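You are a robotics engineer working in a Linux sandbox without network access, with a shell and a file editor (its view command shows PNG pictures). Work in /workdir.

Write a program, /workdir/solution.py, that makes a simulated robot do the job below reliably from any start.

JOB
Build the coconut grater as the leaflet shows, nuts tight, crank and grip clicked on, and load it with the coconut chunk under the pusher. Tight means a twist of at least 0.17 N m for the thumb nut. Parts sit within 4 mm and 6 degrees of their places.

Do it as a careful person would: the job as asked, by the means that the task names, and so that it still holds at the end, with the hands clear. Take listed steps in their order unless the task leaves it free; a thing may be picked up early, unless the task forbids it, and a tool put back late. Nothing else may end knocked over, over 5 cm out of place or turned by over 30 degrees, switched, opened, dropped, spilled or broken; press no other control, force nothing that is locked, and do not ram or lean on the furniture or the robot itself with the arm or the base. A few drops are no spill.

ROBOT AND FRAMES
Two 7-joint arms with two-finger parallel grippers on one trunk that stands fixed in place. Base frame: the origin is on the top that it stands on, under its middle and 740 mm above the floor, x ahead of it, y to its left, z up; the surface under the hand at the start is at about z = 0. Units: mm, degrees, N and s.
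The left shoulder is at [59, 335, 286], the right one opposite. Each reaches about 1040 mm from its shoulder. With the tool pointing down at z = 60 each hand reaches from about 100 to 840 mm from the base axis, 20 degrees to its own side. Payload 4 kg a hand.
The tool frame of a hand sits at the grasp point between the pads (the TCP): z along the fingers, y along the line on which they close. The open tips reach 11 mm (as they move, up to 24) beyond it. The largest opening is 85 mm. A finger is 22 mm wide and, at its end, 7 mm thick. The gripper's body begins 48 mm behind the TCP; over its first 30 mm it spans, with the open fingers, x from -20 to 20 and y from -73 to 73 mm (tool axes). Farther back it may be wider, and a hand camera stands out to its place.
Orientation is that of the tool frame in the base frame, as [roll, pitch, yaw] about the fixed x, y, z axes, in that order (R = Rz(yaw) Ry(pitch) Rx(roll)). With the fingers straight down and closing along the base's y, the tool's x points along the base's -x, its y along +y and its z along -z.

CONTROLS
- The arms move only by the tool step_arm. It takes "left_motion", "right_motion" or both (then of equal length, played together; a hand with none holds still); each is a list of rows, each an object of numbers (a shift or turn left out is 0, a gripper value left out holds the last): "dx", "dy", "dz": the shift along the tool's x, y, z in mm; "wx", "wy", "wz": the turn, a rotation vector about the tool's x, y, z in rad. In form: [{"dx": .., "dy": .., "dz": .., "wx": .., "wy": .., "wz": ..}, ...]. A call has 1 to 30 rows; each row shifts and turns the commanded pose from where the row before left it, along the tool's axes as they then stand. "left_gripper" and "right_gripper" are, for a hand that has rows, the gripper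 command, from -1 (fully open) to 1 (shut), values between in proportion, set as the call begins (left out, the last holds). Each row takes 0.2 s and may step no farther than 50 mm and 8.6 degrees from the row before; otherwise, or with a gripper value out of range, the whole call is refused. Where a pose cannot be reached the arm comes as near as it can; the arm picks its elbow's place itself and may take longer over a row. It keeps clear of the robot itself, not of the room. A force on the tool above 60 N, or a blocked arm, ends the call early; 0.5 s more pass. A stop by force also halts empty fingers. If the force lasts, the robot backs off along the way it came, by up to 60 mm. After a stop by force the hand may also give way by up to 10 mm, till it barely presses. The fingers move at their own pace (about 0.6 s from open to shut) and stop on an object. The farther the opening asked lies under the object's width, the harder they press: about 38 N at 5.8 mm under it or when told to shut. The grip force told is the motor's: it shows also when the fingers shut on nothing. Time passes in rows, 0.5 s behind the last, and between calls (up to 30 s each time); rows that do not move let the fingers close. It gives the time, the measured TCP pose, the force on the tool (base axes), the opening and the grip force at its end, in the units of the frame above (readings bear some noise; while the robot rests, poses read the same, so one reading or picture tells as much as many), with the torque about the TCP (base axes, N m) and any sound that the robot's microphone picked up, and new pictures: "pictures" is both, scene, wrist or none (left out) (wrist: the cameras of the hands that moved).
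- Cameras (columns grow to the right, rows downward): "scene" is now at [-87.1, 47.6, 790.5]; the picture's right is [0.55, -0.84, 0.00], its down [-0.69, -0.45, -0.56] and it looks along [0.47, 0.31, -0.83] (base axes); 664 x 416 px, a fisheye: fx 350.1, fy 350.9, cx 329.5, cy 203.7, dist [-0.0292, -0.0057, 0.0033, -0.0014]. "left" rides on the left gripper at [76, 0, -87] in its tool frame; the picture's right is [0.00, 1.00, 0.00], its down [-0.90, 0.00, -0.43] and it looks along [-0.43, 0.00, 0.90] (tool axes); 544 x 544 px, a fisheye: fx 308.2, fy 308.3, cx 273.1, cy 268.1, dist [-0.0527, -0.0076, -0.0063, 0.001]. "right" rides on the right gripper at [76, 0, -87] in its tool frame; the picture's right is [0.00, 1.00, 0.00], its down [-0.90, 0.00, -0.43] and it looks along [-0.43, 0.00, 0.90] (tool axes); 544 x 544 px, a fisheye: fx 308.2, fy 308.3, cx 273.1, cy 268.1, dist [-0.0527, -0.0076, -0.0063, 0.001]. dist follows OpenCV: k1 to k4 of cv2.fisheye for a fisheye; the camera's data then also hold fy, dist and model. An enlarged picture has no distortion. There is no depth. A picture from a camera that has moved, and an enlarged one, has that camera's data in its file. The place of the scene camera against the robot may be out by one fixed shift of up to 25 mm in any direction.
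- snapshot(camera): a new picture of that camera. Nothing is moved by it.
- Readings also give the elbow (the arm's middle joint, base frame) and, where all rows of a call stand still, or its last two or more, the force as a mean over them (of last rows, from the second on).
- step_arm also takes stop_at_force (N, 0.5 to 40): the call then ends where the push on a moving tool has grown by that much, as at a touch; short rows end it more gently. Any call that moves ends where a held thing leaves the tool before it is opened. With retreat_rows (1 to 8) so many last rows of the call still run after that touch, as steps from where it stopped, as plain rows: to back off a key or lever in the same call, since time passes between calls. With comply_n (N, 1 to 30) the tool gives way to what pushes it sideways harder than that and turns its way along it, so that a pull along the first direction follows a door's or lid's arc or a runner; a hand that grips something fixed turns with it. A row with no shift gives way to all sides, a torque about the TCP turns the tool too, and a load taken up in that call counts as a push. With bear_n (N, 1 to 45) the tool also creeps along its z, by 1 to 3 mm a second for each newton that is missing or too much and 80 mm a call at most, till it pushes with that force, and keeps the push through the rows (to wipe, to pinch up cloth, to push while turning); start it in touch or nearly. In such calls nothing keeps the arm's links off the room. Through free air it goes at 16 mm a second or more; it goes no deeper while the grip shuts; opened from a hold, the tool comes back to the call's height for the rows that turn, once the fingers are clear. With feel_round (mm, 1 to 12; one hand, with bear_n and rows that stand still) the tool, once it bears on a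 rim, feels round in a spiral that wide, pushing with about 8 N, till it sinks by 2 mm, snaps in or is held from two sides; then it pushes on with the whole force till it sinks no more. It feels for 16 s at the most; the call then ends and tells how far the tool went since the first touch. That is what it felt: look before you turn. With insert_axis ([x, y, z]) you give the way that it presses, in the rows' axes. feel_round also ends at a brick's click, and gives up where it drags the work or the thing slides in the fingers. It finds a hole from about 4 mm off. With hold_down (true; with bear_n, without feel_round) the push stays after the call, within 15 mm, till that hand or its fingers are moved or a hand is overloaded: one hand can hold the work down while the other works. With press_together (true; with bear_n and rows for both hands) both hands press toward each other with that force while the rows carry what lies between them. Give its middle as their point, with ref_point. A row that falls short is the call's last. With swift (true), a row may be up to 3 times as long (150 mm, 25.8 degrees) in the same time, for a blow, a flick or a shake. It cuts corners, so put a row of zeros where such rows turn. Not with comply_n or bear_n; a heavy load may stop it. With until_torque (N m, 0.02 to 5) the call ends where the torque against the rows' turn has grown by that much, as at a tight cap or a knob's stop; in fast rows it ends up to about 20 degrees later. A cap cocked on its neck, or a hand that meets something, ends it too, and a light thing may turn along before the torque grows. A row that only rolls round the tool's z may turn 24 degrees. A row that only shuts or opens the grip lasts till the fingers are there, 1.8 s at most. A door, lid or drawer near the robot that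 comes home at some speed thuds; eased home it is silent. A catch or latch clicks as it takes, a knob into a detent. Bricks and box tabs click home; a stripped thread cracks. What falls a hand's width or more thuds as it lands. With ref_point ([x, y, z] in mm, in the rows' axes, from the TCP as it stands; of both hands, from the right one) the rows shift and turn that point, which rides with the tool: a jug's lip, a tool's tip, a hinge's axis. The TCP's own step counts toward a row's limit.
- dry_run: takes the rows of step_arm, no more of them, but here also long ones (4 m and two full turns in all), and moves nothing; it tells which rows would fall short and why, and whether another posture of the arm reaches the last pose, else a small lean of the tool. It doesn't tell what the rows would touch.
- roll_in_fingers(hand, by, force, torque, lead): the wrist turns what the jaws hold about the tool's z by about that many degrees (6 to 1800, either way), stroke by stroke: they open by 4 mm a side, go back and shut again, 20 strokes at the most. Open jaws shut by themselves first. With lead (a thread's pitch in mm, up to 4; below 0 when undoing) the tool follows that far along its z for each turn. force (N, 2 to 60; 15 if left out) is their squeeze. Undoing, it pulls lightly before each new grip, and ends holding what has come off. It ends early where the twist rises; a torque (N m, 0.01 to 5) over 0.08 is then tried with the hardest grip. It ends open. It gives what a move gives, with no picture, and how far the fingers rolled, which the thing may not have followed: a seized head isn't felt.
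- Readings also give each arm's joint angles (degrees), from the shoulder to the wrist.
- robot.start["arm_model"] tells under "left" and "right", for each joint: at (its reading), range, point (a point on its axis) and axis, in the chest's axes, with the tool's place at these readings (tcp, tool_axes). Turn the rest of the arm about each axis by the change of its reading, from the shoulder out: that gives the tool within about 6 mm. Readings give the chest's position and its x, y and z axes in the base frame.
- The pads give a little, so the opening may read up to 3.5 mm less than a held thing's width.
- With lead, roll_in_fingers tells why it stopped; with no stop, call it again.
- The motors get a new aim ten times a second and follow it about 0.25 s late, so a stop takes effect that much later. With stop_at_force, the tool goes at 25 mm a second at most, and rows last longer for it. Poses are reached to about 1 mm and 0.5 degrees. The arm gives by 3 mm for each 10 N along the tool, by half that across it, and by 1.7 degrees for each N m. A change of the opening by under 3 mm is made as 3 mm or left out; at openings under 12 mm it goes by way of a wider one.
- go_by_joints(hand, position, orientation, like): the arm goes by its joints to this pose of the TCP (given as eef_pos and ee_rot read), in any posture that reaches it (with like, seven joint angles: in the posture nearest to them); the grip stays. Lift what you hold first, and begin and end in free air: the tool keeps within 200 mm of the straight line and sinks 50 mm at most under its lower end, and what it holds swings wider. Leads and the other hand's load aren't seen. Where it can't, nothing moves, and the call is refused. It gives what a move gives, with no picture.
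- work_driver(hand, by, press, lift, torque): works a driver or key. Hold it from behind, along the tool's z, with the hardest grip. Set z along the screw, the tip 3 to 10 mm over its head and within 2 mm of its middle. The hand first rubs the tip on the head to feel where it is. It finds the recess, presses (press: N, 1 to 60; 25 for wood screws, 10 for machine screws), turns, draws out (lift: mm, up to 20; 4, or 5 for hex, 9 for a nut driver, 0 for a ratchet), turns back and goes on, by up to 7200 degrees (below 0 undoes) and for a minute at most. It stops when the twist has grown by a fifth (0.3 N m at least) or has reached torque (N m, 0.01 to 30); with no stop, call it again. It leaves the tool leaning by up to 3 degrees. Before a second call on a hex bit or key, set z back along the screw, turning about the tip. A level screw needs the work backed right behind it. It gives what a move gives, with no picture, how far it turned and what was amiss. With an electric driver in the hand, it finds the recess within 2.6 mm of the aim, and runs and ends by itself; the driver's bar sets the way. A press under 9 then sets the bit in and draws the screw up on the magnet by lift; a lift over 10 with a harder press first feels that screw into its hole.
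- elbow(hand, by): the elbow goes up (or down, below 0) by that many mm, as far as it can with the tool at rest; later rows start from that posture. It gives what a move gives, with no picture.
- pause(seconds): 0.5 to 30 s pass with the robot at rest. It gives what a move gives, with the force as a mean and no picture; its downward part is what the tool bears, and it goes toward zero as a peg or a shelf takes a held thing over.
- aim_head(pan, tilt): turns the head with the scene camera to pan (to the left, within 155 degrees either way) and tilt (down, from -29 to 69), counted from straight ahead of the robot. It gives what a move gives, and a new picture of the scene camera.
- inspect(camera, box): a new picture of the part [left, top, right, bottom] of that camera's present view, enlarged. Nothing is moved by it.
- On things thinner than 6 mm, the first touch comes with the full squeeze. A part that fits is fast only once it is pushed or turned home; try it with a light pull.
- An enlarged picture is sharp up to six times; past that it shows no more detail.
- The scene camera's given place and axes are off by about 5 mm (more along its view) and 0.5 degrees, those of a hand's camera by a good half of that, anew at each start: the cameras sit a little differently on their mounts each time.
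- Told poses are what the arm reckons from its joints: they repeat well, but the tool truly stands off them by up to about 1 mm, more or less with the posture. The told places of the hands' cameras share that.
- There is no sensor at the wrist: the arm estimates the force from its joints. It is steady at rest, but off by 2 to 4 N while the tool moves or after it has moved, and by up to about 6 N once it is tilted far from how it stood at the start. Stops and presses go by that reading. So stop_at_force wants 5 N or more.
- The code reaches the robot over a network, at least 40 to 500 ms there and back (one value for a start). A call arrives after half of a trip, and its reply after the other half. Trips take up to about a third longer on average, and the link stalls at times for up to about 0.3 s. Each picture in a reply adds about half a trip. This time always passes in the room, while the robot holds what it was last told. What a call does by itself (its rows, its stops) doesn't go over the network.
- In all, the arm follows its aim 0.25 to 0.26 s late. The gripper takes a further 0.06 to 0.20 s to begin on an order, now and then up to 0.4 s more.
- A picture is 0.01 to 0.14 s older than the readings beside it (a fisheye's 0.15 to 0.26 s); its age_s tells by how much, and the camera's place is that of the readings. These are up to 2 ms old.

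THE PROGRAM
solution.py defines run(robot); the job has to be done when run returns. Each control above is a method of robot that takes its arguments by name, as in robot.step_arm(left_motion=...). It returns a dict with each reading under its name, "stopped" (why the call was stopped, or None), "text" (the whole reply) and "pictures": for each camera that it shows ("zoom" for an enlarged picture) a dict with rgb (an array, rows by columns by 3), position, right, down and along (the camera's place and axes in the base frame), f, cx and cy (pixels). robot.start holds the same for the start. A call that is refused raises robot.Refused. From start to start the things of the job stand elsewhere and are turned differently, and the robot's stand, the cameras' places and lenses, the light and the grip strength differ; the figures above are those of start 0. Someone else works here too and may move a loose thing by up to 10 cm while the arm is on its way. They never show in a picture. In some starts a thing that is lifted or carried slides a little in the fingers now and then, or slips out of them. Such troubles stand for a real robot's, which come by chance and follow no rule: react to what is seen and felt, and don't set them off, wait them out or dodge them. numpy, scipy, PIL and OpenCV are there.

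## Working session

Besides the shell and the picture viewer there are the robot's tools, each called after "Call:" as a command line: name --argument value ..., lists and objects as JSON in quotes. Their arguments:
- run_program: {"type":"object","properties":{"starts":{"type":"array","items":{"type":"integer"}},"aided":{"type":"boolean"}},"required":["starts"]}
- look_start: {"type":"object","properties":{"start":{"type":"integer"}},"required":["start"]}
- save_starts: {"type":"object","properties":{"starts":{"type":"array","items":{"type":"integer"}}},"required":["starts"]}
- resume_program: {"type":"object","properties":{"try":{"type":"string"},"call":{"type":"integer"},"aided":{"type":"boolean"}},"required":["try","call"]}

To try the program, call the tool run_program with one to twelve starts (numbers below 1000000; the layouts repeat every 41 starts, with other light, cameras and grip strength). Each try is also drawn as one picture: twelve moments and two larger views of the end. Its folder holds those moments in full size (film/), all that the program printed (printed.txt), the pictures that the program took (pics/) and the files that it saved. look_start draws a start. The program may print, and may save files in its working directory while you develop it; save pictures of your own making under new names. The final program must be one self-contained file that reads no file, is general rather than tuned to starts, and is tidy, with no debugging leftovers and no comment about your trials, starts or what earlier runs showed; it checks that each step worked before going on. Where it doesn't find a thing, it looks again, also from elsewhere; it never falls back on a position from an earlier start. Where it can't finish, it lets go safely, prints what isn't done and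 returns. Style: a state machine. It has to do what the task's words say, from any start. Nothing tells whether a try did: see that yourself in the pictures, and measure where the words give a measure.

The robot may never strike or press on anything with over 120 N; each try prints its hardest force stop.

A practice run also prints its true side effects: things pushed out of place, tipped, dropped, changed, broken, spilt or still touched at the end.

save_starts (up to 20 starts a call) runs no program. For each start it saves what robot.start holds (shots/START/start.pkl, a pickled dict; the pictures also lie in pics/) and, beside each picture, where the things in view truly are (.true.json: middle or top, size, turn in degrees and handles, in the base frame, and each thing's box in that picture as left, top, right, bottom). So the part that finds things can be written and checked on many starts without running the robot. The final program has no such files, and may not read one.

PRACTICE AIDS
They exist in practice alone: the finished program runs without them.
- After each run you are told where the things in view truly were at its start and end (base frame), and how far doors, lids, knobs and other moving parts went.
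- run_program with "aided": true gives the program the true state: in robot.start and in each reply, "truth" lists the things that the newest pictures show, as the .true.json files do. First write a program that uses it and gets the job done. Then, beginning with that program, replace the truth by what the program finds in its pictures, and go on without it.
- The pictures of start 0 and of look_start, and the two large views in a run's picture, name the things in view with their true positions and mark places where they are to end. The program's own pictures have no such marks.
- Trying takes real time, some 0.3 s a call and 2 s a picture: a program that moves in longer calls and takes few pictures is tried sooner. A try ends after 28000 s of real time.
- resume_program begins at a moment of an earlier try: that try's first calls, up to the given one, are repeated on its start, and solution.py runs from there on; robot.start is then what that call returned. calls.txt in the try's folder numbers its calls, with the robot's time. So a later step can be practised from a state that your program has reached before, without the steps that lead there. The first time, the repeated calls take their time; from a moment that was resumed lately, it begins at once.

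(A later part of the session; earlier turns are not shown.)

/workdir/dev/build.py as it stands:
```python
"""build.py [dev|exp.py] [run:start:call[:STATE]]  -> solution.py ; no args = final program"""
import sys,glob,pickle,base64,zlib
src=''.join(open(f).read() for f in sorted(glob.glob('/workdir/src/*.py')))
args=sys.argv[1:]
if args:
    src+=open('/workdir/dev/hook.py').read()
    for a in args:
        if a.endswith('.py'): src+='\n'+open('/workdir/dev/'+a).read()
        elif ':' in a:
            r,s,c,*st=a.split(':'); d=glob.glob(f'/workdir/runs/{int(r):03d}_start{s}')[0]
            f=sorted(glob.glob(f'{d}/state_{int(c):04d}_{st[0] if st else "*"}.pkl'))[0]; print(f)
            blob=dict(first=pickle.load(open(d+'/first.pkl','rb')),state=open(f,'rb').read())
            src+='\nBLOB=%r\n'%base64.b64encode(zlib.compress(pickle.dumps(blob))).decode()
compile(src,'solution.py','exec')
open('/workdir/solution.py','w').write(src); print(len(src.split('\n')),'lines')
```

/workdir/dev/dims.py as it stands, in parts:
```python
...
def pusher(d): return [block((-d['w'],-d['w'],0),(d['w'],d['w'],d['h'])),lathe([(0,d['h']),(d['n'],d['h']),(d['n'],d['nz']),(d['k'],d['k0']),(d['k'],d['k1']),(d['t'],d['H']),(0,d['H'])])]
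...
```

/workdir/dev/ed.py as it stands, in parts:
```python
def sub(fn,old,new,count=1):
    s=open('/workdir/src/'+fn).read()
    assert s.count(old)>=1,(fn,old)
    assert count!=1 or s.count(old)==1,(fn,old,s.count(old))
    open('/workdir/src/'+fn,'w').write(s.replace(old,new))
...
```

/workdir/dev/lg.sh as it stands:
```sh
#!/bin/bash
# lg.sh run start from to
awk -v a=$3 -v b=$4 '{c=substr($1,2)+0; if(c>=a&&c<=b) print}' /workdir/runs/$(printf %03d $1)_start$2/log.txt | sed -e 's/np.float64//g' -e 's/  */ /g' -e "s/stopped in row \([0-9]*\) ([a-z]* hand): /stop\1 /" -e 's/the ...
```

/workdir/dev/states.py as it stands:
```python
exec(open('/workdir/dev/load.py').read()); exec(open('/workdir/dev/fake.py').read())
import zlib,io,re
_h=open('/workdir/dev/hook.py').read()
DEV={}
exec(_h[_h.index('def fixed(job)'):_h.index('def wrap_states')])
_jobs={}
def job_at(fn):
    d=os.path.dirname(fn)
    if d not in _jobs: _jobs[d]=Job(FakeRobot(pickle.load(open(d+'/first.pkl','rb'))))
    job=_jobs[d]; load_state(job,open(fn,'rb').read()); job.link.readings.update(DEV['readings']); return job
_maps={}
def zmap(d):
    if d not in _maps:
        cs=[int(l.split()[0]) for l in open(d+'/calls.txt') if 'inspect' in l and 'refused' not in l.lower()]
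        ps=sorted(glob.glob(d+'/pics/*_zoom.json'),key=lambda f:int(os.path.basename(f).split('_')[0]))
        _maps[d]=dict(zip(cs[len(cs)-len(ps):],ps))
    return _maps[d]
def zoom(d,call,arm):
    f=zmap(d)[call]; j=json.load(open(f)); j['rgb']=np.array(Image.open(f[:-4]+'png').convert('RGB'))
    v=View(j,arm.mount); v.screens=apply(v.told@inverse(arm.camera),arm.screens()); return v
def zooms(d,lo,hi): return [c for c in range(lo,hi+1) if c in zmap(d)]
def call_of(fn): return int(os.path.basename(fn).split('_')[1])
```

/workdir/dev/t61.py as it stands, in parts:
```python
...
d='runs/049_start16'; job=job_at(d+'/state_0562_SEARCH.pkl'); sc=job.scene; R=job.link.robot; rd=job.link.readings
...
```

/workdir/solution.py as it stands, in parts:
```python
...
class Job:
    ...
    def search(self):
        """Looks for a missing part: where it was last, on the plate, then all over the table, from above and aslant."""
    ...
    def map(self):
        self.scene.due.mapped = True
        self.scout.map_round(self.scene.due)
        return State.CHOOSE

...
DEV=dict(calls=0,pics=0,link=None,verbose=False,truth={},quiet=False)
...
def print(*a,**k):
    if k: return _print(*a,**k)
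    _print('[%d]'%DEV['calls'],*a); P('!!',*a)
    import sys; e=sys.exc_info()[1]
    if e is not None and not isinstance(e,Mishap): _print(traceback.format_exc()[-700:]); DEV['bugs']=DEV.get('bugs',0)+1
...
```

```bash
cd /workdir && dev/lg.sh 59 104 680 792 140 | grep -v "go \|lag\|merit\|CHOOSE\|group" | head -80; tail -1 runs/059_start104/log.txt
```

```text
[686 1458s] blob [442. 178.] 20 none #19
[687 1458s] blob [447. 222.] 277 chunk 0.89 err[-1.1 -0.6 0.5] y82.0 t90 #20
[687 1458s] STUDY 
[690 1469s] locate chunk 0.79 d[ 1.4 -0.4 0.1] r[-0. 0. 0.5] err[ 0.4 -1. 0.6] y82.0 t90 #21
[690 1469s] locate chunk 0.79 d[ 1.9 -0.5 -0.1] r[0. 0. 1.7] err[ 1.1 -1. 0.2] y82.0 t90 #22
[690 1469s] propped chunk 0.80>0.96 tilt 4 err[ 0.1 -1. 1.1] y82.0 t90 #23
[690 1469s] locate chunk 0.80 d[ 2. -0.3 0. ] r[0. 0. 1.8] err[ 0.5 -0.9 0.5] y82.0 t90 #24
[695 1486s] locate chunk 0.73 d[ 0.3 2.6 -0. ] r[ 0. -0. -0.6] err[0.3 1.6 1.1] y82.0 t90 #25
[695 1486s] locate chunk 0.55 d[ 0.4 -0.8 0.2] r[-2.6 -1.5 0.3] err[0.4 1.4 1.4] y82.0 t90 #26
[695 1486s] APPROACH coconut chunk 
[696 1491s] GRASP coconut chunk left 6.6 [-0.08, -0.27, -0.96]
[698 1492s] locate chunk 0.80 d[ 0.2 -0.9 -0.1] r[-0. -0. -2.1] err[0.6 0.5 1.3] y82.0 t90 #27
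[700 1495s] locate chunk 0.80 d[-0.1 0.4 -0.2] r[-0. -0. 0.3] err[0.5 0.9 1. ] y82.0 t90 #28
[701 1498s] step left 10 {'t_force': 10} [458.6, 234.6, 74.9] F [0.8, -1.0, -0.8] w 38.4 0.1 ['stop10 force
[701 1498s] !! grasp: the coconut chunk or something beside it met the fingers
[701 1498s] RECOVER coconut chunk 
[703 1504s] step left 19 {'t_force': 25} [459.3, 260.5, 164.9] F [0.4, -1.4, -0.3] w 38.4 0.1 
[703 1504s] SEARCH 
[709 1514s] blob [379. 414.] 45 chunk 0.33 err[-69.5 168.6 -20.1] y79.0 t90 #29
[710 1514s] blob [435. 400.] 24 chunk 0.32 err[ -4.3 151. -20.2] y79.0 t90 #30
[711 1514s] blob [414. 64.] 12 chunk 0.40 err[ -43.5 -149.6 -20.2] y79.0 t90 #31
[715 1524s] blob [447. 222.] 277 chunk 0.85 err[1.7 0.3 0.5] y79.0 t90 #32
[715 1524s] STUDY 
[719 1534s] locate chunk 0.00 d[0. 0. 0.] r[0. 0. 0.] err[1.7 0.3 0.5] y79.0 t90 #33
[719 1534s] locate chunk 0.00 d[0. 0. 0.] r[0. 0. 0.] err[1.7 0.5 0.3] y79.0 t90 #34
[719 1534s] locate chunk 0.00 d[0. 0. 0.] r[0. 0. 0.] err[0.8 0.6 0.4] y79.0 t90 #35
[722 1541s] locate chunk 0.96 d[-1.6 0.5 -0.1] r[ 0. -0. -2.8] err[-0. 0.3 0.4] y79.0 t90 #36
[722 1541s] APPROACH coconut chunk 
[723 1548s] GRASP coconut chunk left 8.8 [-0.07, -0.34, -0.94]
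[725 1550s] locate chunk 0.86 d[0.5 0.2 0.1] r[ 0. -0. -1.1] err[0.5 0.2 0.4] y79.0 t90 #37
[727 1552s] locate chunk 0.86 d[ 0.1 -0. 0.2] r[ 0. -0. -0.] err[0.5 0.2 0.7] y79.0 t90 #38
[728 1555s] step left 9 {'t_force': 10} [455.5, 230.3, 57.9] F [0.0, -1.0, -0.6] w 32.3 0.1 
[729 1557s] step left 3 {'gripper': 0.51} [455.9, 230.3, 57.9] F [0.8, -0.7, -0.4] w 23.9 12.1 
[729 1557s] LIFT coconut chunk 
[731 1561s] CARRY coconut chunk 
[732 1561s] locate chunk 0.83 d[0.6 0.3 0.1] r[-0.7 0.3 0.2] err[0.3 1. 0.2] y78.0 t90 #39
[734 1569s] SET_DOWN coconut chunk left 14.9 [-0.33, 0.0, -0.94]
[735 1569s] locate chunk 0.84 d[-0.6 0.2 0.1] r[ 0.1 -1.4 0.1] err[-0.1 0.2 0.1] y0.0 t90 #40
[737 1574s] step left 8 {'t_force': 7} [159.9, 143.8, 37.4] F [1.0, -0.4, -0.5] w 23.9 12.2 ['stop8 force
[742 1581s] locate chunk 0.73 d[ 1.4 -0.2 0.3] r[-0. 0. 0.5] err[0.5 0.8 0.2] y0.0 t90 #41
[742 1581s] APPROACH coconut chunk 
[744 1586s] GRASP coconut chunk left 5.8 [-0.0, 0.71, -0.71]
[746 1588s] locate chunk 0.90 d[0. 1. 0.2] r[-0. 0. 0.1] err[0.5 1.8 0.5] y0.0 t90 #42
[748 1590s] locate chunk 0.98 d[-0.1 -0.8 0.2] r[ 0. -0. -0.] err[0.4 1. 0.7] y0.0 t90 #43
[749 1593s] step left 9 {'t_force': 10} [154.4, 116.4, 28.5] F [0.4, -1.2, 0.2] w 38.4 0.0 
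[750 1595s] step left 3 {'gripper': 0.51} [154.3, 116.7, 28.7] F [0.2, -0.8, -0.1] w 23.9 12.4 
[750 1595s] LIFT coconut chunk 
[752 1600s] CARRY coconut chunk 
[753 1600s] locate chunk 0.92 d[-0.3 0.9 0.5] r[0.6 0.1 0.1] err[0.4 0.8 1.1] y1.0 t90 #44
[755 1609s] ALIGN coconut chunk left 3.0 [-0.17, -0.68, -0.72]
[756 1609s] locate chunk 0.97 d[-0.1 -0.3 0.3] r[-0.1 0. 0. ] err[ 0.7 0.9 -0.7] y-14.0 t1 #45
[757 1609s] locate base 0.51 d[-0. -0.9 -0. ] r[ 0. -0. -0.1] err[ 0.2 -1.5 -0.5] y-105.0 t0 #46
[758 1609s] locate hood 0.80 d[-0.4 0.2 0.2] r[ 0.4 -0.4 0.2] err[ 0.3 0.9 -1. ] y-105.0 t0 #49
[758 1609s] locate hood 0.81 d[-0. 0. 0.] r[ 0.1 -0. 0. ] err[ 0.3 0.9 -1. ] y-105.0 t0 #50
[758 1609s] INSERT coconut chunk 
[760 1616s] step left 10 {'t_force': 8} [432.0, 167.5, 253.7] F [1.7, -1.6, -0.9] w 23.9 12.4 
[760 1616s] RELEASE coconut chunk 
[764 1622s] VERIFY coconut chunk 
[765 1622s] locate chunk 0.95 d[-0.9 1.5 -0.1] r[-0.7 -1.5 1.8] err[ 0.2 0.3 -0.7] y-12.0 t4 #54
[765 1622s] APPROACH pusher 
[768 1630s] GRASP pusher left 1.2 [0.0, 0.0, -1.0]
[770 1631s] locate pusher 0.74 d[-1.7 -0.5 0.6] r[0. 0. 0.1] err[0.7 0.8 0.2] y90.0 t0 #55
[772 1633s] locate pusher 0.73 d[-0.1 -0.2 0.5] r[ 0. 0. -0.2] err[0.6 0.6 0.7] y90.0 t0 #56
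[773 1636s] step left 9 {'t_force': 10} [416.6, -76.9, 56.7] F [1.1, -1.2, 0.1] w 46.4 0.2 
[774 1638s] step left 3 {'gripper': 1.0} [417.0, -77.2, 58.1] F [1.1, -1.1, 2.1] w 31.9 42.6 
[774 1638s] LIFT pusher 
[776 1643s] CARRY pusher 
[777 1643s] locate pusher 0.76 d[ 0.7 0.2 -0.4] r[-0.3 -0.6 -0.3] err[1.2 0.6 0.6] y90.0 t1 #57
[778 1647s] ALIGN pusher left 0.4 [-0.01, -0.01, -1.0]
[779 1647s] locate pusher 0.79 d[ 0.9 -0.1 0.4] r[-0.1 -0.1 -0.1] err[0.6 1. 1.3] y165.0 t1 #58
[780 1647s] locate base 0.79 d[ 0.9 3. -0. ] r[-0. -0. 0.1] err[ 1.1 1.5 -0.5] y-105.0 t0 #59
[781 1647s] locate hood 0.80 d[ 0.1 -0.1 -0. ] r[-0. -0. -0.] err[ 1. 1.2 -1.3] y-105.0 t0 #63
[781 1647s] INSERT pusher 
[783 1654s] step left 15 {'t_force': 8} [428.9, 152.6, 257.1] F [1.6, -0.7, 6.2] w 31.9 42.5 
[783 1654s] RELEASE pusher 
[787 1661s] VERIFY pusher 
[788 1661s] locate pusher 0.83 d[-0.2 -0.9 1.8] r[-0.5 -2.9 0. ] err[0.4 0.4 1.4] y165.0 t3 #67
[788 1661s] FINISH pusher 
[789 1667s] !! The grater is built and loaded.
[789 1667s] end; cpu 24 s
[790 1667s] audit bowl[-1,1,0] y-148 t0 post[0,0,0] y-180 t0 pin[1,-2,0] y0 t3 cradle[-1,0,0] y0 t0 drum[1,1,0] y-90 t90 hood[0,0,1] y0 t0 nut[0,0,1] y-150 t0 nut[0,0,1] y-168 t0 crank[1,-1,0] y-95 t90 grip[1,-2,1] y90 t90 chunk ? pusher[1,-1,0] y-90 t3
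```

```bash
cd /workdir && cp -r src src_v17 && python3 dev/build.py && python3 - <<'EOF'
import ast,re,collections
s=open('/workdir/solution.py').read(); t=ast.parse(s)
words=collections.Counter(re.findall(r'[A-Za-z_]\w*',s))
defs=[n.name for n in ast.walk(t) if isinstance(n,(ast.FunctionDef,ast.ClassDef))]
defs+=[x.id for n in t.body if isinstance(n,ast.Assign) for tg in n.targets for x in ast.walk(tg) if isinstance(x,ast.Name)]
defs+=[(a.asname or a.name).split('.')[0] for n in t.body if isinstance(n,(ast.Import,ast.ImportFrom)) for a in n.names]
print('used once:',[d for d in defs if words[d]<2 and not d.startswith('__') and d.upper() not in words])
print('longest line',max(map(len,s.split('\n'))))
print(re.findall(r'open\(|truth|pickle|\.save\(|imwrite|sleep|DEV|TODO',s))
print([l.strip() for l in s.split('\n') if re.search(r'\b(trial|runs?|starts?|seed)\b',l) and ('#' in l or '"""' in l)])
print([l.strip() for l in s.split('\n') if 'print(' in l])
EOF
python3 -m pyflakes solution.py 2>&1 | head; head -40 solution.py; OMP_NUM_THREADS=1 timeout 500 python3 dev/t61.py 2>&1 | tail -5
```

```text
3101 lines
used once: []
longest line 143
[]
['"""Prices moves of the joints from starts to ends; one that the robot would not make directly is barred."""', '"""The postures by which the arm gets from start to goal, or None."""', '"""The loose parts that the base would run into on its way to that pose."""']
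["print(f'{state.name.lower()}: {mishap}')", "print('Not done: ' + ', '.join(left) if left else 'The grater is built and loaded.')", "print(f'the {arm.side} camera is used as told')"]
python3.13: No module named pyflakes
import copy
import math
from dataclasses import dataclass, field, replace
from enum import Enum, auto
from functools import cached_property, partial

import cv2
import numpy as np
from scipy.ndimage import binary_fill_holes, binary_opening, median_filter
from scipy.spatial import ConvexHull
from scipy.spatial.transform import Rotation

# ----------------------------------------------------------------------------
# Poses are 4 x 4 matrices; lengths are in mm, angles in degrees.
# ----------------------------------------------------------------------------

X, Y, Z = np.eye(3)


def unit(v):
    v = np.asarray(v, float)
    return v / np.maximum(np.linalg.norm(v, axis=-1, keepdims=True), 1e-12)


def pose(position=(0, 0, 0), rotation=None):
    T = np.eye(4)
    T[:3, 3] = position
    if rotation is not None:
        T[:3, :3] = rotation
    return T


def shift(x=0.0, y=0.0, z=0.0):
    return pose((x, y, z))


def turn(axis, degrees):
    return pose(rotation=Rotation.from_rotvec(unit(axis) * math.radians(degrees)).as_matrix())


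    labels = self.things(area, known)
  File "/workdir/src/h2_survey.py", line 51, in things
    edginess = self.at(self.edginess * unknown, GRID) * area
               ~~~~~~~~~~~~~~~~~~~~~~~~~~~~~~~~~~~~~~~^~~~~~
ValueError: operands could not be broadcast together with shapes (293,500) (275,500) 
```

```bash
cd /workdir && cat dev/t61.py | head -40; python3 - <<'EOF'
exec(open('/workdir/dev/ed.py').read())
sub('a_geom.py','import copy\nimport math\n','''"""Builds the coconut grater as its leaflet shows, and loads it with the chunk under the pusher.

The hands' cameras find each part by fitting its shape to the edges in their pictures. A planner
chooses the hand, the grasp and a clear way. The state machine at the end, Job, fetches and fits
the parts in the leaflet's order, checks every step, and searches anew for whatever goes missing.
"""

import copy
import math
''')
EOF
```

```text
# smoke test of code paths with a kinematic dummy robot that replays arbitrary pictures
exec(open('/workdir/dev/states.py').read())
d='runs/049_start16'; job=job_at(d+'/state_0562_SEARCH.pkl'); sc=job.scene; R=job.link.robot; rd=job.link.readings
def pic(f):
    j=json.load(open(f)); j['rgb']=np.array(Image.open(f[:-4]+'png').convert('RGB')); return j
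Zp=pic(zmap(d)[569]); Wp=pic(sorted(glob.glob(d+'/pics/*_left.json'))[3])
def arm_of(s): return job.arms[s=='right']
def posed(p,arm):
    C=arm.tool@arm.camera; return {**p,'position':C[:3,3],'right':C[:3,0],'down':C[:3,1],'along':C[:3,2]}
def go(hand,position,orientation,like): return {hand+'_eef_pos':position,hand+'_ee_rot':orientation,hand+'_joint angles':like,'text':'','stopped':None}
R.go_by_joints=go
R.inspect=lambda camera,box:{'text':'','pictures':{'zoom':posed(Zp,arm_of(camera))}}
R.snapshot=lambda camera:{'text':'','pictures':{camera:posed(Wp,arm_of(camera))}}
grip=sc.grip; t=time.time()
print(job.scout.look_at_seat(grip),time.time()-t)
print(job.search(),time.time()-t, grip.lost)
grip.pose=shift(391.5,127.4,18.5)@turn(Z,-99)@turn(Y,123)@shift(0,0,-22.5); grip.lost=False; grip.propped=True
print(exits(sc,grip)); ps=Planner(sc,grip,job.arms).fetch_plans(); print([(p.arm.side,round(p.price),(p.path[2]-p.path[1])[:3,3].round()) for p in ps[:4]],time.time()-t)
print(job.scout.study(grip),time.time()-t)
print(job.map(),len(sc.clutter.entries),time.time()-t)
```

```bash
cd /workdir && sed -e "s#runs/049_start16#runs/058_start98#; s#state_0562_SEARCH.pkl'#'+os.path.basename(sorted(glob.glob(d+'/state_*_SEARCH.pkl'))[0])#; s#zmap(d)\[569\]#zmap(d)[zooms(d,578,600)[0]]#" dev/t61.py > dev/t82.py && OMP_NUM_THREADS=1 timeout 550 python3 dev/t82.py 2>&1 | tail -8 | cut -c1-220; python3 dev/build.py && cp solution.py dev/solution_060.py && md5sum solution.py && tail -3 solution.py
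```

```text
False 0.36260318756103516
State.CHOOSE 1.6336095333099365 False
[array([90.,  0., 65.]), array([-90.,   0.,  65.]), array([-63.64, -63.64,  65.  ]), array([ -0., -90.,  65.]), array([ 63.64, -63.64,  65.  ])]
[('right', 8, array([ 64., -64.,  65.])), ('right', 8, array([  0., -90.,  65.])), ('right', 8, array([  0., -90.,  65.])), ('right', 8, array([ 64., -64.,  65.]))] 2.347252130508423
False 2.624351978302002
State.CHOOSE 14 4.062780857086182
3108 lines
7095c624c94d275e0b2358e4b88be24c  solution.py

def run(robot):
    Job(robot).run()
```

Call:
run_program --starts '[200,203,207,210,214,217,221,224,228,231,235,238]' --aided false

```text
start 200: the program ran to its end; ended at 1486 s after 628 calls; force stops 0; side effects: none; picture: runs/060_start200/film.png
truly, at the start (base frame, mm): green grater base middle [415.0, 163.0, 23.0], turned 90.0 degrees; white catch bowl middle [507.0, 406.0, 21.0], turned 46.0 degrees; square post middle [332.0, 464.0, 51.0], turned 84.0 degrees; lock pin middle [229.0, 147.0, 9.0], turned 164.0 degrees; drum cradle middle [124.0, 142.0, 35.0], turned 94.0 degrees; grater drum middle [160.0, -13.0, 46.0], turned 96.0 degrees; feed hood middle [233.0, 326.0, 39.0], turned -63.0 degrees; coconut chunk middle [381.0, 406.0, 12.0], turned 130.0 degrees; wooden pusher middle [246.0, -20.0, 35.0], turned 28.0 degrees; thumb nut middle [367.0, 32.0, 12.0], turned -106.0 degrees; thumb nut middle [412.0, -62.0, 12.0], turned -32.0 degrees; grater crank middle [342.0, -132.0, 11.0], turned -119.0 degrees; crank grip middle [341.0, -41.0, 11.0], turned -96.0 degrees; rusty cone middle [450.0, -220.0, 26.0], turned -90.0 degrees; brass top nut middle [380.0, -220.0, 11.0], turned -90.0 degrees; coconut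 grater leaflet middle [684.0, 180.0, 133.0], turned -90.0 degrees
truly, at the end (base frame, mm): green grater base middle [415.0, 163.0, 23.0], turned 90.0 degrees; white catch bowl middle [414.0, 129.0, 37.0], turned 76.0 degrees; square post middle [415.0, 203.0, 67.0], turned 90.0 degrees; lock pin middle [424.0, 203.0, 32.0], turned 90.0 degrees; drum cradle middle [415.0, 203.0, 136.0], turned 90.0 degrees; grater drum middle [415.0, 217.0, 151.0], turned 179.0 degrees; feed hood middle [416.0, 203.0, 190.0], turned 90.0 degrees; wooden pusher middle [415.0, 203.0, 234.0], turned 90.0 degrees; thumb nut middle [471.0, 203.0, 171.0], turned -54.0 degrees; thumb nut middle [359.0, 203.0, 171.0], turned 26.0 degrees; grater crank middle [414.0, 265.0, 117.0], turned -158.0 degrees; crank grip middle [414.0, 280.0, 82.0], turned 2.0 degrees
The grater is built and loaded.

start 203: the program ran to its end; ended at 1315 s after 663 calls; force stops 0; side effects: none; picture: runs/060_start203/film.png
truly, at the start (base frame, mm): green grater base middle [353.0, 148.0, 23.0], turned -87.0 degrees; white catch bowl middle [414.0, 416.0, 21.0], turned 145.0 degrees; square post middle [358.0, -42.0, 51.0], turned 76.0 degrees; lock pin middle [123.0, 125.0, 9.0], turned -129.0 degrees; drum cradle middle [239.0, 213.0, 35.0], turned 176.0 degrees; grater drum middle [345.0, 308.0, 46.0], turned 163.0 degrees; feed hood middle [222.0, 393.0, 39.0], turned 136.0 degrees; coconut chunk middle [136.0, 257.0, 12.0], turned 39.0 degrees; wooden pusher middle [119.0, 12.0, 35.0], turned 112.0 degrees; thumb nut middle [472.0, -18.0, 12.0], turned -152.0 degrees; thumb nut middle [460.0, 233.0, 12.0], turned -39.0 degrees; grater crank middle [356.0, -143.0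, 11.0], turned 169.0 degrees; crank grip middle [146.0, 201.0, 11.0], turned 14.0 degrees; coconut grater leaflet middle [610.0, 181.0, 133.0], turned -91.0 degrees; rusty cone middle [400.0, -220.0, 26.0], turned -90.0 degrees; brass top nut middle [330.0, -220.0, 11.0], turned -90.0 degrees
truly, at the end (base frame, mm): green grater base middle [353.0, 148.0, 23.0], turned -87.0 degrees; white catch bowl middle [351.0, 180.0, 37.0], turned -153.0 degrees; square post middle [355.0, 108.0, 67.0], turned 93.0 degrees; lock pin middle [345.0, 107.0, 32.0], turned -87.0 degrees; drum cradle middle [355.0, 109.0, 136.0], turned -87.0 degrees; grater drum middle [356.0, 94.0, 151.0], turned -177.0 degrees; feed hood middle [355.0, 108.0, 190.0], turned -88.0 degrees; coconut chunk middle [355.0, 105.0, 187.0], turned 1.0 degrees; wooden pusher middle [355.0, 107.0, 234.0], turned 2.0 degrees; thumb nut middle [411.0, 111.0, 171.0], turned 170.0 degrees; thumb nut middle [299.0, 106.0, 171.0], turned -134.0 degrees; grater crank middle [357.0, 46.0, 118.0], turned -177.0 degrees; crank grip middle [357.0, 30.0, 83.0], turned 3.0 degrees
grasp: the grater drum is not where it was
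grasp: the grater drum is not between the fingers
The grater is built and loaded.

start 207: the program ran to its end; ended at 1279 s after 667 calls; force stops 0; side effects: none; picture: runs/060_start207/film.png
truly, at the start (base frame, mm): green grater base middle [335.0, 115.0, 23.0], turned -92.0 degrees; white catch bowl middle [425.0, 329.0, 21.0], turned 30.0 degrees; square post middle [245.0, -22.0, 51.0], turned -34.0 degrees; lock pin middle [158.0, 7.0, 9.0], turned 147.0 degrees; drum cradle middle [105.0, 190.0, 35.0], turned 75.0 degrees; grater drum middle [460.0, -39.0, 46.0], turned -50.0 degrees; feed hood middle [235.0, 392.0, 39.0], turned 115.0 degrees; coconut chunk middle [489.0, 81.0, 12.0], turned -65.0 degrees; wooden pusher middle [375.0, -30.0, 35.0], turned 86.0 degrees; thumb nut middle [213.0, 115.0, 12.0], turned -19.0 degrees; thumb nut middle [224.0, 185.0, 12.0], turned 85.0 degrees; grater crank middle [375.0, -136.0, 11.0], turned -113.0 degrees; crank grip middle [463.0, 175.0, 11.0], turned -132.0 degrees; coconut grater leaflet middle [634.0, 130.0, 133.0], turned -90.0 degrees
truly, at the end (base frame, mm): green grater base middle [335.0, 115.0, 23.0], turned -92.0 degrees; white catch bowl middle [337.0, 149.0, 37.0], turned 28.0 degrees; square post middle [335.0, 75.0, 67.0], turned -92.0 degrees; lock pin middle [325.0, 76.0, 32.0], turned -93.0 degrees; drum cradle middle [335.0, 76.0, 136.0], turned -92.0 degrees; grater drum middle [335.0, 62.0, 150.0], turned -2.0 degrees; feed hood middle [335.0, 76.0, 190.0], turned -91.0 degrees; coconut chunk middle [334.0, 77.0, 187.0], turned -91.0 degrees; wooden pusher middle [334.0, 75.0, 234.0], turned 89.0 degrees; thumb nut middle [279.0, 78.0, 171.0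], turned -157.0 degrees; thumb nut middle [391.0, 74.0, 171.0], turned 111.0 degrees; grater crank middle [332.0, 14.0, 117.0], turned 177.0 degrees; crank grip middle [330.0, -2.0, 82.0], turned 178.0 degrees
grasp: the lock pin is not where it was
The grater is built and loaded.

start 210: the program ran to its end; ended at 1651 s after 817 calls; force stops 0; side effects: none; picture: runs/060_start210/film.png
truly, at the start (base frame, mm): green grater base middle [420.0, 195.0, 23.0], turned -90.0 degrees; white catch bowl middle [487.0, 361.0, 21.0], turned 21.0 degrees; square post middle [405.0, 502.0, 51.0], turned -56.0 degrees; lock pin middle [301.0, 124.0, 9.0], turned -173.0 degrees; drum cradle middle [190.0, 253.0, 35.0], turned -67.0 degrees; grater drum middle [516.0, -3.0, 46.0], turned 48.0 degrees; feed hood middle [291.0, 453.0, 39.0], turned 58.0 degrees; coconut chunk middle [202.0, -18.0, 12.0], turned 89.0 degrees; wooden pusher middle [307.0, -49.0, 35.0], turned -53.0 degrees; thumb nut middle [140.0, 14.0, 12.0], turned 165.0 degrees; thumb nut middle [394.0, 36.0, 12.0], turned -42.0 degrees; grater crank middle [279.0, 26.0, 11.0], turned -156.0 degrees; crank grip middle [524.0, 218.0, 11.0], turned -145.0 degrees; brass top nut middle [380.0, -170.0, 11.0], turned -90.0 degrees; rusty cone middle [450.0, -170.0, 26.0], turned -90.0 degrees; scrap tin middle [260.0, -205.0, 11.0], turned -90.0 degrees
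truly, at the end (base frame, mm): green grater base middle [420.0, 195.0, 23.0], turned -90.0 degrees; white catch bowl middle [421.0, 227.0, 37.0], turned 46.0 degrees; square post middle [421.0, 155.0, 67.0], turned -90.0 degrees; lock pin middle [411.0, 155.0, 32.0], turned -89.0 degrees; drum cradle middle [420.0, 155.0, 136.0], turned -90.0 degrees; grater drum middle [421.0, 143.0, 151.0], turned 0.0 degrees; feed hood middle [420.0, 155.0, 190.0], turned -90.0 degrees; coconut chunk middle [417.0, 155.0, 187.0], turned -173.0 degrees; wooden pusher middle [418.0, 156.0, 234.0], turned -90.0 degrees; thumb nut middle [364.0, 156.0, 171.0], turned 153.0 degrees; thumb nut middle [476.0, 155.0, 171.0], turned 47.0 degrees; grater crank middle [421.0, 95.0, 117.0], turned 48.0 degrees; crank grip middle [421.0, 79.0, 82.0], turned -173.0 degrees
lift: the right arm did not get through (stopped in row 7 (right hand): the held thing left the tool; the commanded pose is now the measured one)
insert: the thumb nut stopped 9 mm short of its seat
insert: the thumb nut stopped 9 mm short of its seat
lift: the left arm did not get through (stopped in row 5 (left hand): the held thing left the tool; the commanded pose is now the measured one)
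carry: the left arm was stopped on its way (stopped (left hand): the held thing left the tool; the commanded pose is now the measured one)
grasp: the coconut chunk is not where it was
The grater is built and loaded.

start 214: the program ran to its end; ended at 1242 s after 673 calls; force stops 0; side effects: none; picture: runs/060_start214/film.png
truly, at the start (base frame, mm): green grater base middle [417.0, 136.0, 23.0], turned -11.0 degrees; white catch bowl middle [446.0, 320.0, 21.0], turned -109.0 degrees; square post middle [245.0, 276.0, 51.0], turned -48.0 degrees; lock pin middle [217.0, -51.0, 9.0], turned -180.0 degrees; drum cradle middle [135.0, 206.0, 35.0], turned 3.0 degrees; grater drum middle [437.0, -180.0, 46.0], turned -152.0 degrees; feed hood middle [260.0, 378.0, 39.0], turned -131.0 degrees; coconut chunk middle [264.0, 23.0, 12.0], turned 111.0 degrees; wooden pusher middle [413.0, -105.0, 35.0], turned -9.0 degrees; thumb nut middle [334.0, -72.0, 12.0], turned 131.0 degrees; thumb nut middle [380.0, 15.0, 12.0], turned 21.0 degrees; grater crank middle [260.0, 173.0, 11.0], turned -103.0 degrees; crank grip middle [283.0, -122.0, 11.0], turned -166.0 degrees; rusty cone middle [400.0, -270.0, 26.0], turned -90.0 degrees; coconut grater leaflet middle [634.0, 130.0, 133.0], turned -90.0 degrees; brass top nut middle [330.0, -270.0, 11.0], turned -90.0 degrees
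truly, at the end (base frame, mm): green grater base middle [390.0, 149.0, 23.0], turned -29.0 degrees; white catch bowl middle [359.0, 164.0, 37.0], turned 11.0 degrees; square post middle [425.0, 129.0, 67.0], turned -29.0 degrees; lock pin middle [420.0, 121.0, 32.0], turned -30.0 degrees; drum cradle middle [424.0, 130.0, 136.0], turned -29.0 degrees; grater drum middle [437.0, 123.0, 150.0], turned 60.0 degrees; feed hood middle [425.0, 129.0, 190.0], turned -29.0 degrees; coconut chunk middle [429.0, 127.0, 187.0], turned 152.0 degrees; wooden pusher middle [426.0, 130.0, 234.0], turned 61.0 degrees; thumb nut middle [451.0, 179.0, 171.0], turned -171.0 degrees; thumb nut middle [397.0, 81.0, 171.0], turned -78.0 degrees; grater crank middle [479.0, 101.0, 117.0], turned 65.0 degrees; crank grip middle [494.0, 94.0, 82.0], turned -119.0 degrees
The grater is built and loaded.

start 217: the program ran to its end; ended at 1819 s after 939 calls; force stops 0; side effects: none; picture: runs/060_start217/film.png
truly, at the start (base frame, mm): green grater base middle [427.0, 108.0, 23.0], turned -91.0 degrees; white catch bowl middle [455.0, 369.0, 21.0], turned -97.0 degrees; square post middle [167.0, 254.0, 51.0], turned 115.0 degrees; lock pin middle [237.0, 237.0, 9.0], turned 58.0 degrees; drum cradle middle [400.0, 272.0, 35.0], turned -85.0 degrees; grater drum middle [230.0, 83.0, 46.0], turned 47.0 degrees; feed hood middle [313.0, 383.0, 39.0], turned -94.0 degrees; coconut chunk middle [286.0, 150.0, 12.0], turned -177.0 degrees; wooden pusher middle [544.0, 51.0, 35.0], turned -9.0 degrees; thumb nut middle [329.0, 58.0, 12.0], turned -63.0 degrees; thumb nut middle [125.0, 100.0, 12.0], turned -174.0 degrees; grater crank middle [426.0, -93.0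, 11.0], turned 77.0 degrees; crank grip middle [305.0, -81.0, 11.0], turned -170.0 degrees; brass top nut middle [380.0, -220.0, 11.0], turned -90.0 degrees; rusty cone middle [450.0, -220.0, 26.0], turned -90.0 degrees; scrap tin middle [260.0, -255.0, 11.0], turned -90.0 degrees
truly, at the end (base frame, mm): green grater base middle [427.0, 108.0, 23.0], turned -91.0 degrees; white catch bowl middle [427.0, 141.0, 37.0], turned -98.0 degrees; square post middle [427.0, 68.0, 67.0], turned 88.0 degrees; lock pin middle [418.0, 68.0, 32.0], turned -91.0 degrees; drum cradle middle [427.0, 68.0, 136.0], turned -91.0 degrees; grater drum middle [427.0, 54.0, 151.0], turned -2.0 degrees; feed hood middle [427.0, 68.0, 190.0], turned -91.0 degrees; coconut chunk middle [422.0, 69.0, 188.0], turned 179.0 degrees; wooden pusher middle [425.0, 68.0, 234.0], turned -1.0 degrees; thumb nut middle [371.0, 69.0, 171.0], turned 45.0 degrees; thumb nut middle [483.0, 67.0, 171.0], turned 152.0 degrees; grater crank middle [425.0, 6.0, 117.0], turned 86.0 degrees; crank grip middle [425.0, -9.0, 82.0], turned -3.0 degrees
carry: the right arm was stopped on its way (stopped (right hand): the held thing left the tool; the commanded pose is now the measured one)
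grasp: the grater drum is not where it was
lift: the right arm did not get through (stopped in row 9 (right hand): the held thing left the tool; the commanded pose is now the measured one)
carry: the right arm was stopped on its way (stopped (right hand): the held thing left the tool; the commanded pose is now the measured one)
set_down: the right arm did not get through (stopped in row 8 (right hand): the held thing left the tool; the commanded pose is now the measured one)
lift: the right arm did not get through (stopped in row 5 (right hand): the held thing left the tool; the commanded pose is now the measured one)
set_down: the left arm did not get through (stopped in row 8 (left hand): the held thing left the tool; the commanded pose is now the measured one)
grasp: the thumb nut is not where it was
The grater is built and loaded.

start 221: the program ran to its end; ended at 1342 s after 656 calls; force stops 0; side effects: none; picture: runs/060_start221/film.png
truly, at the start (base frame, mm): green grater base middle [410.0, 235.0, 23.0], turned -90.0 degrees; white catch bowl middle [430.0, 493.0, 21.0], turned -9.0 degrees; square post middle [522.0, 207.0, 51.0], turned 174.0 degrees; lock pin middle [297.0, 33.0, 9.0], turned 4.0 degrees; drum cradle middle [253.0, 389.0, 35.0], turned 74.0 degrees; grater drum middle [442.0, 64.0, 46.0], turned 173.0 degrees; feed hood middle [212.0, 487.0, 39.0], turned 93.0 degrees; coconut chunk middle [291.0, 303.0, 12.0], turned 100.0 degrees; wooden pusher middle [252.0, 195.0, 35.0], turned 46.0 degrees; thumb nut middle [224.0, 57.0, 12.0], turned 128.0 degrees; thumb nut middle [244.0, 106.0, 12.0], turned 115.0 degrees; grater crank middle [463.0, -20.0, 11.0], turned 12.0 degrees; crank grip middle [235.0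, 291.0, 11.0], turned 174.0 degrees; brass top nut middle [380.0, -120.0, 11.0], turned -90.0 degrees; rusty cone middle [450.0, -120.0, 26.0], turned -90.0 degrees; pimento mill middle [400.0, -230.0, 81.0], turned -90.0 degrees
truly, at the end (base frame, mm): green grater base middle [410.0, 235.0, 23.0], turned -90.0 degrees; white catch bowl middle [410.0, 268.0, 37.0], turned 23.0 degrees; square post middle [411.0, 196.0, 67.0], turned -90.0 degrees; lock pin middle [401.0, 195.0, 32.0], turned -89.0 degrees; drum cradle middle [411.0, 196.0, 136.0], turned -90.0 degrees; grater drum middle [411.0, 183.0, 150.0], turned -180.0 degrees; feed hood middle [411.0, 196.0, 190.0], turned -90.0 degrees; coconut chunk middle [413.0, 197.0, 187.0], turned -178.0 degrees; wooden pusher middle [412.0, 195.0, 234.0], turned 0.0 degrees; thumb nut middle [467.0, 196.0, 171.0], turned -137.0 degrees; thumb nut middle [355.0, 196.0, 171.0], turned 163.0 degrees; grater crank middle [411.0, 135.0, 117.0], turned 173.0 degrees; crank grip middle [410.0, 119.0, 82.0], turned 0.0 degrees
grasp: the lock pin is not where it was
The grater is built and loaded.

start 224: the program ran to its end; ended at 1248 s after 644 calls; force stops 0; side effects: none; picture: runs/060_start224/film.png
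truly, at the start (base frame, mm): green grater base middle [245.0, 39.0, 23.0], turned 97.0 degrees; white catch bowl middle [443.0, 308.0, 21.0], turned -83.0 degrees; square post middle [387.0, 118.0, 51.0], turned -104.0 degrees; lock pin middle [279.0, -118.0, 9.0], turned -80.0 degrees; drum cradle middle [333.0, 201.0, 35.0], turned -88.0 degrees; grater drum middle [465.0, -37.0, 46.0], turned 92.0 degrees; feed hood middle [194.0, 344.0, 39.0], turned 108.0 degrees; coconut chunk middle [234.0, 236.0, 12.0], turned -156.0 degrees; wooden pusher middle [106.0, 19.0, 35.0], turned -22.0 degrees; thumb nut middle [90.0, 131.0, 12.0], turned 93.0 degrees; thumb nut middle [493.0, 109.0, 12.0], turned -72.0 degrees; grater crank middle [366.0, -195.0, 11.0], turned -38.0 degrees; crank grip middle [133.0, -168.0, 11.0], turned 116.0 degrees; rusty cone middle [400.0, -270.0, 26.0], turned -90.0 degrees; coconut grater leaflet middle [634.0, 130.0, 133.0], turned -90.0 degrees; brass top nut middle [330.0, -270.0, 11.0], turned -90.0 degrees
truly, at the end (base frame, mm): green grater base middle [245.0, 39.0, 23.0], turned 97.0 degrees; white catch bowl middle [250.0, 8.0, 37.0], turned 42.0 degrees; square post middle [241.0, 80.0, 67.0], turned -83.0 degrees; lock pin middle [249.0, 81.0, 32.0], turned 98.0 degrees; drum cradle middle [241.0, 80.0, 136.0], turned 97.0 degrees; grater drum middle [240.0, 91.0, 151.0], turned -173.0 degrees; feed hood middle [241.0, 81.0, 190.0], turned 97.0 degrees; coconut chunk middle [243.0, 82.0, 187.0], turned -180.0 degrees; wooden pusher middle [239.0, 81.0, 234.0], turned 7.0 degrees; thumb nut middle [297.0, 87.0, 171.0], turned 57.0 degrees; thumb nut middle [185.0, 73.0, 171.0], turned -8.0 degrees; grater crank middle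 [232.0, 139.0, 118.0], turned -173.0 degrees; crank grip middle [227.0, 154.0, 83.0], turned 7.0 degrees
The grater is built and loaded.

start 228: the program ran to its end; ended at 1419 s after 679 calls; force stops 0; side effects: none; picture: runs/060_start228/film.png
truly, at the start (base frame, mm): green grater base middle [443.0, 234.0, 23.0], turned -87.0 degrees; white catch bowl middle [468.0, 433.0, 21.0], turned -86.0 degrees; square post middle [494.0, 559.0, 51.0], turned -24.0 degrees; lock pin middle [428.0, -34.0, 9.0], turned 171.0 degrees; drum cradle middle [328.0, 409.0, 35.0], turned 98.0 degrees; grater drum middle [505.0, -34.0, 46.0], turned -36.0 degrees; feed hood middle [221.0, 503.0, 39.0], turned 103.0 degrees; coconut chunk middle [326.0, 192.0, 12.0], turned 75.0 degrees; wooden pusher middle [270.0, 311.0, 35.0], turned -108.0 degrees; thumb nut middle [322.0, 139.0, 12.0], turned -120.0 degrees; thumb nut middle [278.0, 256.0, 12.0], turned -81.0 degrees; grater crank middle [268.0, -16.0, 11.0], turned -26.0 degrees; crank grip middle [345.0, 75.0, 11.0], turned -33.0 degrees; brass top nut middle [380.0, -120.0, 11.0], turned -90.0 degrees; rusty cone middle [450.0, -120.0, 26.0], turned -90.0 degrees; scrap tin middle [260.0, -155.0, 11.0], turned -90.0 degrees
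truly, at the end (base frame, mm): green grater base middle [443.0, 234.0, 23.0], turned -87.0 degrees; white catch bowl middle [443.0, 268.0, 37.0], turned -54.0 degrees; square post middle [446.0, 194.0, 67.0], turned 93.0 degrees; lock pin middle [436.0, 193.0, 32.0], turned -88.0 degrees; drum cradle middle [446.0, 194.0, 136.0], turned -87.0 degrees; grater drum middle [447.0, 180.0, 151.0], turned -177.0 degrees; feed hood middle [446.0, 194.0, 190.0], turned -87.0 degrees; coconut chunk middle [443.0, 192.0, 187.0], turned -176.0 degrees; wooden pusher middle [444.0, 195.0, 234.0], turned -87.0 degrees; thumb nut middle [502.0, 198.0, 171.0], turned 13.0 degrees; thumb nut middle [390.0, 191.0, 171.0], turned 137.0 degrees; grater crank middle [450.0, 132.0, 118.0], turned 169.0 degrees; crank grip middle [450.0, 116.0, 83.0], turned 3.0 degrees
grasp: the grater drum is not where it was
insert: the thumb nut stopped 9 mm short of its seat
The grater is built and loaded.

start 231: the program ran to its end; ended at 1454 s after 719 calls; force stops 0; side effects: none; picture: runs/060_start231/film.png
truly, at the start (base frame, mm): green grater base middle [407.0, 88.0, 23.0], turned -85.0 degrees; white catch bowl middle [462.0, 366.0, 21.0], turned -92.0 degrees; square post middle [84.0, 229.0, 51.0], turned -47.0 degrees; lock pin middle [455.0, -83.0, 9.0], turned 178.0 degrees; drum cradle middle [358.0, 256.0, 35.0], turned -97.0 degrees; grater drum middle [87.0, 50.0, 46.0], turned 96.0 degrees; feed hood middle [328.0, 358.0, 39.0], turned 112.0 degrees; coconut chunk middle [204.0, 366.0, 12.0], turned -90.0 degrees; wooden pusher middle [248.0, 88.0, 35.0], turned 40.0 degrees; thumb nut middle [254.0, -150.0, 12.0], turned 154.0 degrees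; thumb nut middle [336.0, -46.0, 12.0], turned 93.0 degrees; grater crank middle [218.0, -62.0, 11.0], turned 43.0 degrees; crank grip middle [196.0, -158.0, 11.0], turned 77.0 degrees; coconut grater leaflet middle [634.0, 130.0, 133.0], turned -90.0 degrees; rusty cone middle [400.0, -270.0, 26.0], turned -90.0 degrees; brass top nut middle [330.0, -270.0, 11.0], turned -90.0 degrees
truly, at the end (base frame, mm): green grater base middle [407.0, 88.0, 23.0], turned -85.0 degrees; white catch bowl middle [405.0, 120.0, 37.0], turned -87.0 degrees; square post middle [411.0, 47.0, 67.0], turned -85.0 degrees; lock pin middle [401.0, 47.0, 32.0], turned 102.0 degrees; drum cradle middle [411.0, 48.0, 136.0], turned -85.0 degrees; grater drum middle [412.0, 34.0, 151.0], turned 5.0 degrees; feed hood middle [410.0, 47.0, 190.0], turned -85.0 degrees; coconut chunk middle [410.0, 48.0, 188.0], turned -94.0 degrees; wooden pusher middle [409.0, 46.0, 234.0], turned 95.0 degrees; thumb nut middle [355.0, 43.0, 171.0], turned 118.0 degrees; thumb nut middle [467.0, 53.0, 171.0], turned 125.0 degrees; grater crank middle [418.0, -14.0, 117.0], turned 15.0 degrees; crank grip middle [420.0, -30.0, 82.0], turned 5.0 degrees
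insert: the post stopped 29 mm short of its seat
carry: the right arm was stopped on its way (stopped (right hand): the held thing left the tool; the commanded pose is now the measured one)
insert: the lock pin stopped 14 mm short of its seat
carry: the left arm was stopped on its way (stopped (left hand): the held thing left the tool; the commanded pose is now the measured one)
lift: the right arm did not get through (stopped in row 7 (right hand): the held thing left the tool; the commanded pose is now the measured one)
The grater is built and loaded.

start 235: the program ran to its end; ended at 1358 s after 705 calls; force stops 0; side effects: none; picture: runs/060_start235/film.png
truly, at the start (base frame, mm): green grater base middle [486.0, 153.0, 23.0], turned 91.0 degrees; white catch bowl middle [430.0, 424.0, 21.0], turned 7.0 degrees; square post middle [372.0, 180.0, 51.0], turned -80.0 degrees; lock pin middle [167.0, 200.0, 9.0], turned -68.0 degrees; drum cradle middle [374.0, 304.0, 35.0], turned 94.0 degrees; grater drum middle [320.0, 81.0, 46.0], turned 75.0 degrees; feed hood middle [279.0, 449.0, 39.0], turned 115.0 degrees; coconut chunk middle [129.0, 129.0, 12.0], turned -67.0 degrees; wooden pusher middle [132.0, -71.0, 35.0], turned -86.0 degrees; thumb nut middle [236.0, 315.0, 12.0], turned 72.0 degrees; thumb nut middle [326.0, 239.0, 12.0], turned -111.0 degrees; grater crank middle [384.0, -38.0, 11.0], turned 173.0 degrees; crank grip middle [287.0, 176.0, 11.0], turned 1.0 degrees; brass top nut middle [380.0, -170.0, 11.0], turned -90.0 degrees; rusty cone middle [450.0, -170.0, 26.0], turned -90.0 degrees; scrap tin middle [260.0, -205.0, 11.0], turned -90.0 degrees
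truly, at the end (base frame, mm): green grater base middle [460.0, 149.0, 23.0], turned 113.0 degrees; white catch bowl middle [474.0, 118.0, 37.0], turned 30.0 degrees; square post middle [445.0, 187.0, 67.0], turned -67.0 degrees; lock pin middle [453.0, 190.0, 32.0], turned 114.0 degrees; drum cradle middle [445.0, 186.0, 136.0], turned 113.0 degrees; grater drum middle [441.0, 198.0, 150.0], turned 23.0 degrees; feed hood middle [445.0, 187.0, 190.0], turned 113.0 degrees; wooden pusher middle [445.0, 187.0, 234.0], turned -157.0 degrees; thumb nut middle [394.0, 165.0, 171.0], turned 91.0 degrees; thumb nut middle [497.0, 208.0, 171.0], turned -161.0 degrees; grater crank middle [420.0, 241.0, 118.0], turned -156.0 degrees; crank grip middle [411.0, 255.0, 83.0], turned -165.0 degrees
grasp: the feed hood is not where it was
The grater is built and loaded.

start 238: the program ran to its end; ended at 1295 s after 706 calls; force stops 0; side effects: none; picture: runs/060_start238/film.png
truly, at the start (base frame, mm): green grater base middle [370.0, 263.0, 23.0], turned 5.0 degrees; white catch bowl middle [483.0, 516.0, 21.0], turned -108.0 degrees; square post middle [379.0, 560.0, 51.0], turned 176.0 degrees; lock pin middle [223.0, 242.0, 9.0], turned 150.0 degrees; drum cradle middle [476.0, 383.0, 35.0], turned 85.0 degrees; grater drum middle [521.0, 262.0, 46.0], turned 159.0 degrees; feed hood middle [313.0, 436.0, 39.0], turned 83.0 degrees; coconut chunk middle [198.0, 497.0, 12.0], turned 162.0 degrees; wooden pusher middle [189.0, 54.0, 35.0], turned 173.0 degrees; thumb nut middle [252.0, 29.0, 12.0], turned 176.0 degrees; thumb nut middle [303.0, 46.0, 12.0], turned 73.0 degrees; grater crank middle [424.0, -3.0, 11.0], turned 174.0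 degrees; crank grip middle [407.0, 140.0, 11.0], turned 152.0 degrees; brass top nut middle [380.0, -120.0, 11.0], turned -90.0 degrees; rusty cone middle [450.0, -120.0, 26.0], turned -90.0 degrees; pimento mill middle [400.0, -230.0, 81.0], turned -90.0 degrees
truly, at the end (base frame, mm): green grater base middle [370.0, 263.0, 23.0], turned 5.0 degrees; white catch bowl middle [337.0, 260.0, 37.0], turned 77.0 degrees; square post middle [410.0, 267.0, 67.0], turned 5.0 degrees; lock pin middle [411.0, 258.0, 32.0], turned 4.0 degrees; drum cradle middle [410.0, 267.0, 136.0], turned 5.0 degrees; grater drum middle [422.0, 268.0, 150.0], turned -86.0 degrees; feed hood middle [410.0, 267.0, 190.0], turned 5.0 degrees; coconut chunk middle [409.0, 269.0, 187.0], turned -85.0 degrees; wooden pusher middle [411.0, 266.0, 234.0], turned -85.0 degrees; thumb nut middle [405.0, 322.0, 171.0], turned -47.0 degrees; thumb nut middle [415.0, 211.0, 171.0], turned 68.0 degrees; grater crank middle [470.0, 271.0, 117.0], turned -89.0 degrees; crank grip middle [486.0, 271.0, 82.0], turned 95.0 degrees
grasp: the catch bowl is not where it was
insert: the crank grip stopped 15 mm short of its seat
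align: the crank has moved
align: the crank has moved
The grater is built and loaded.
```

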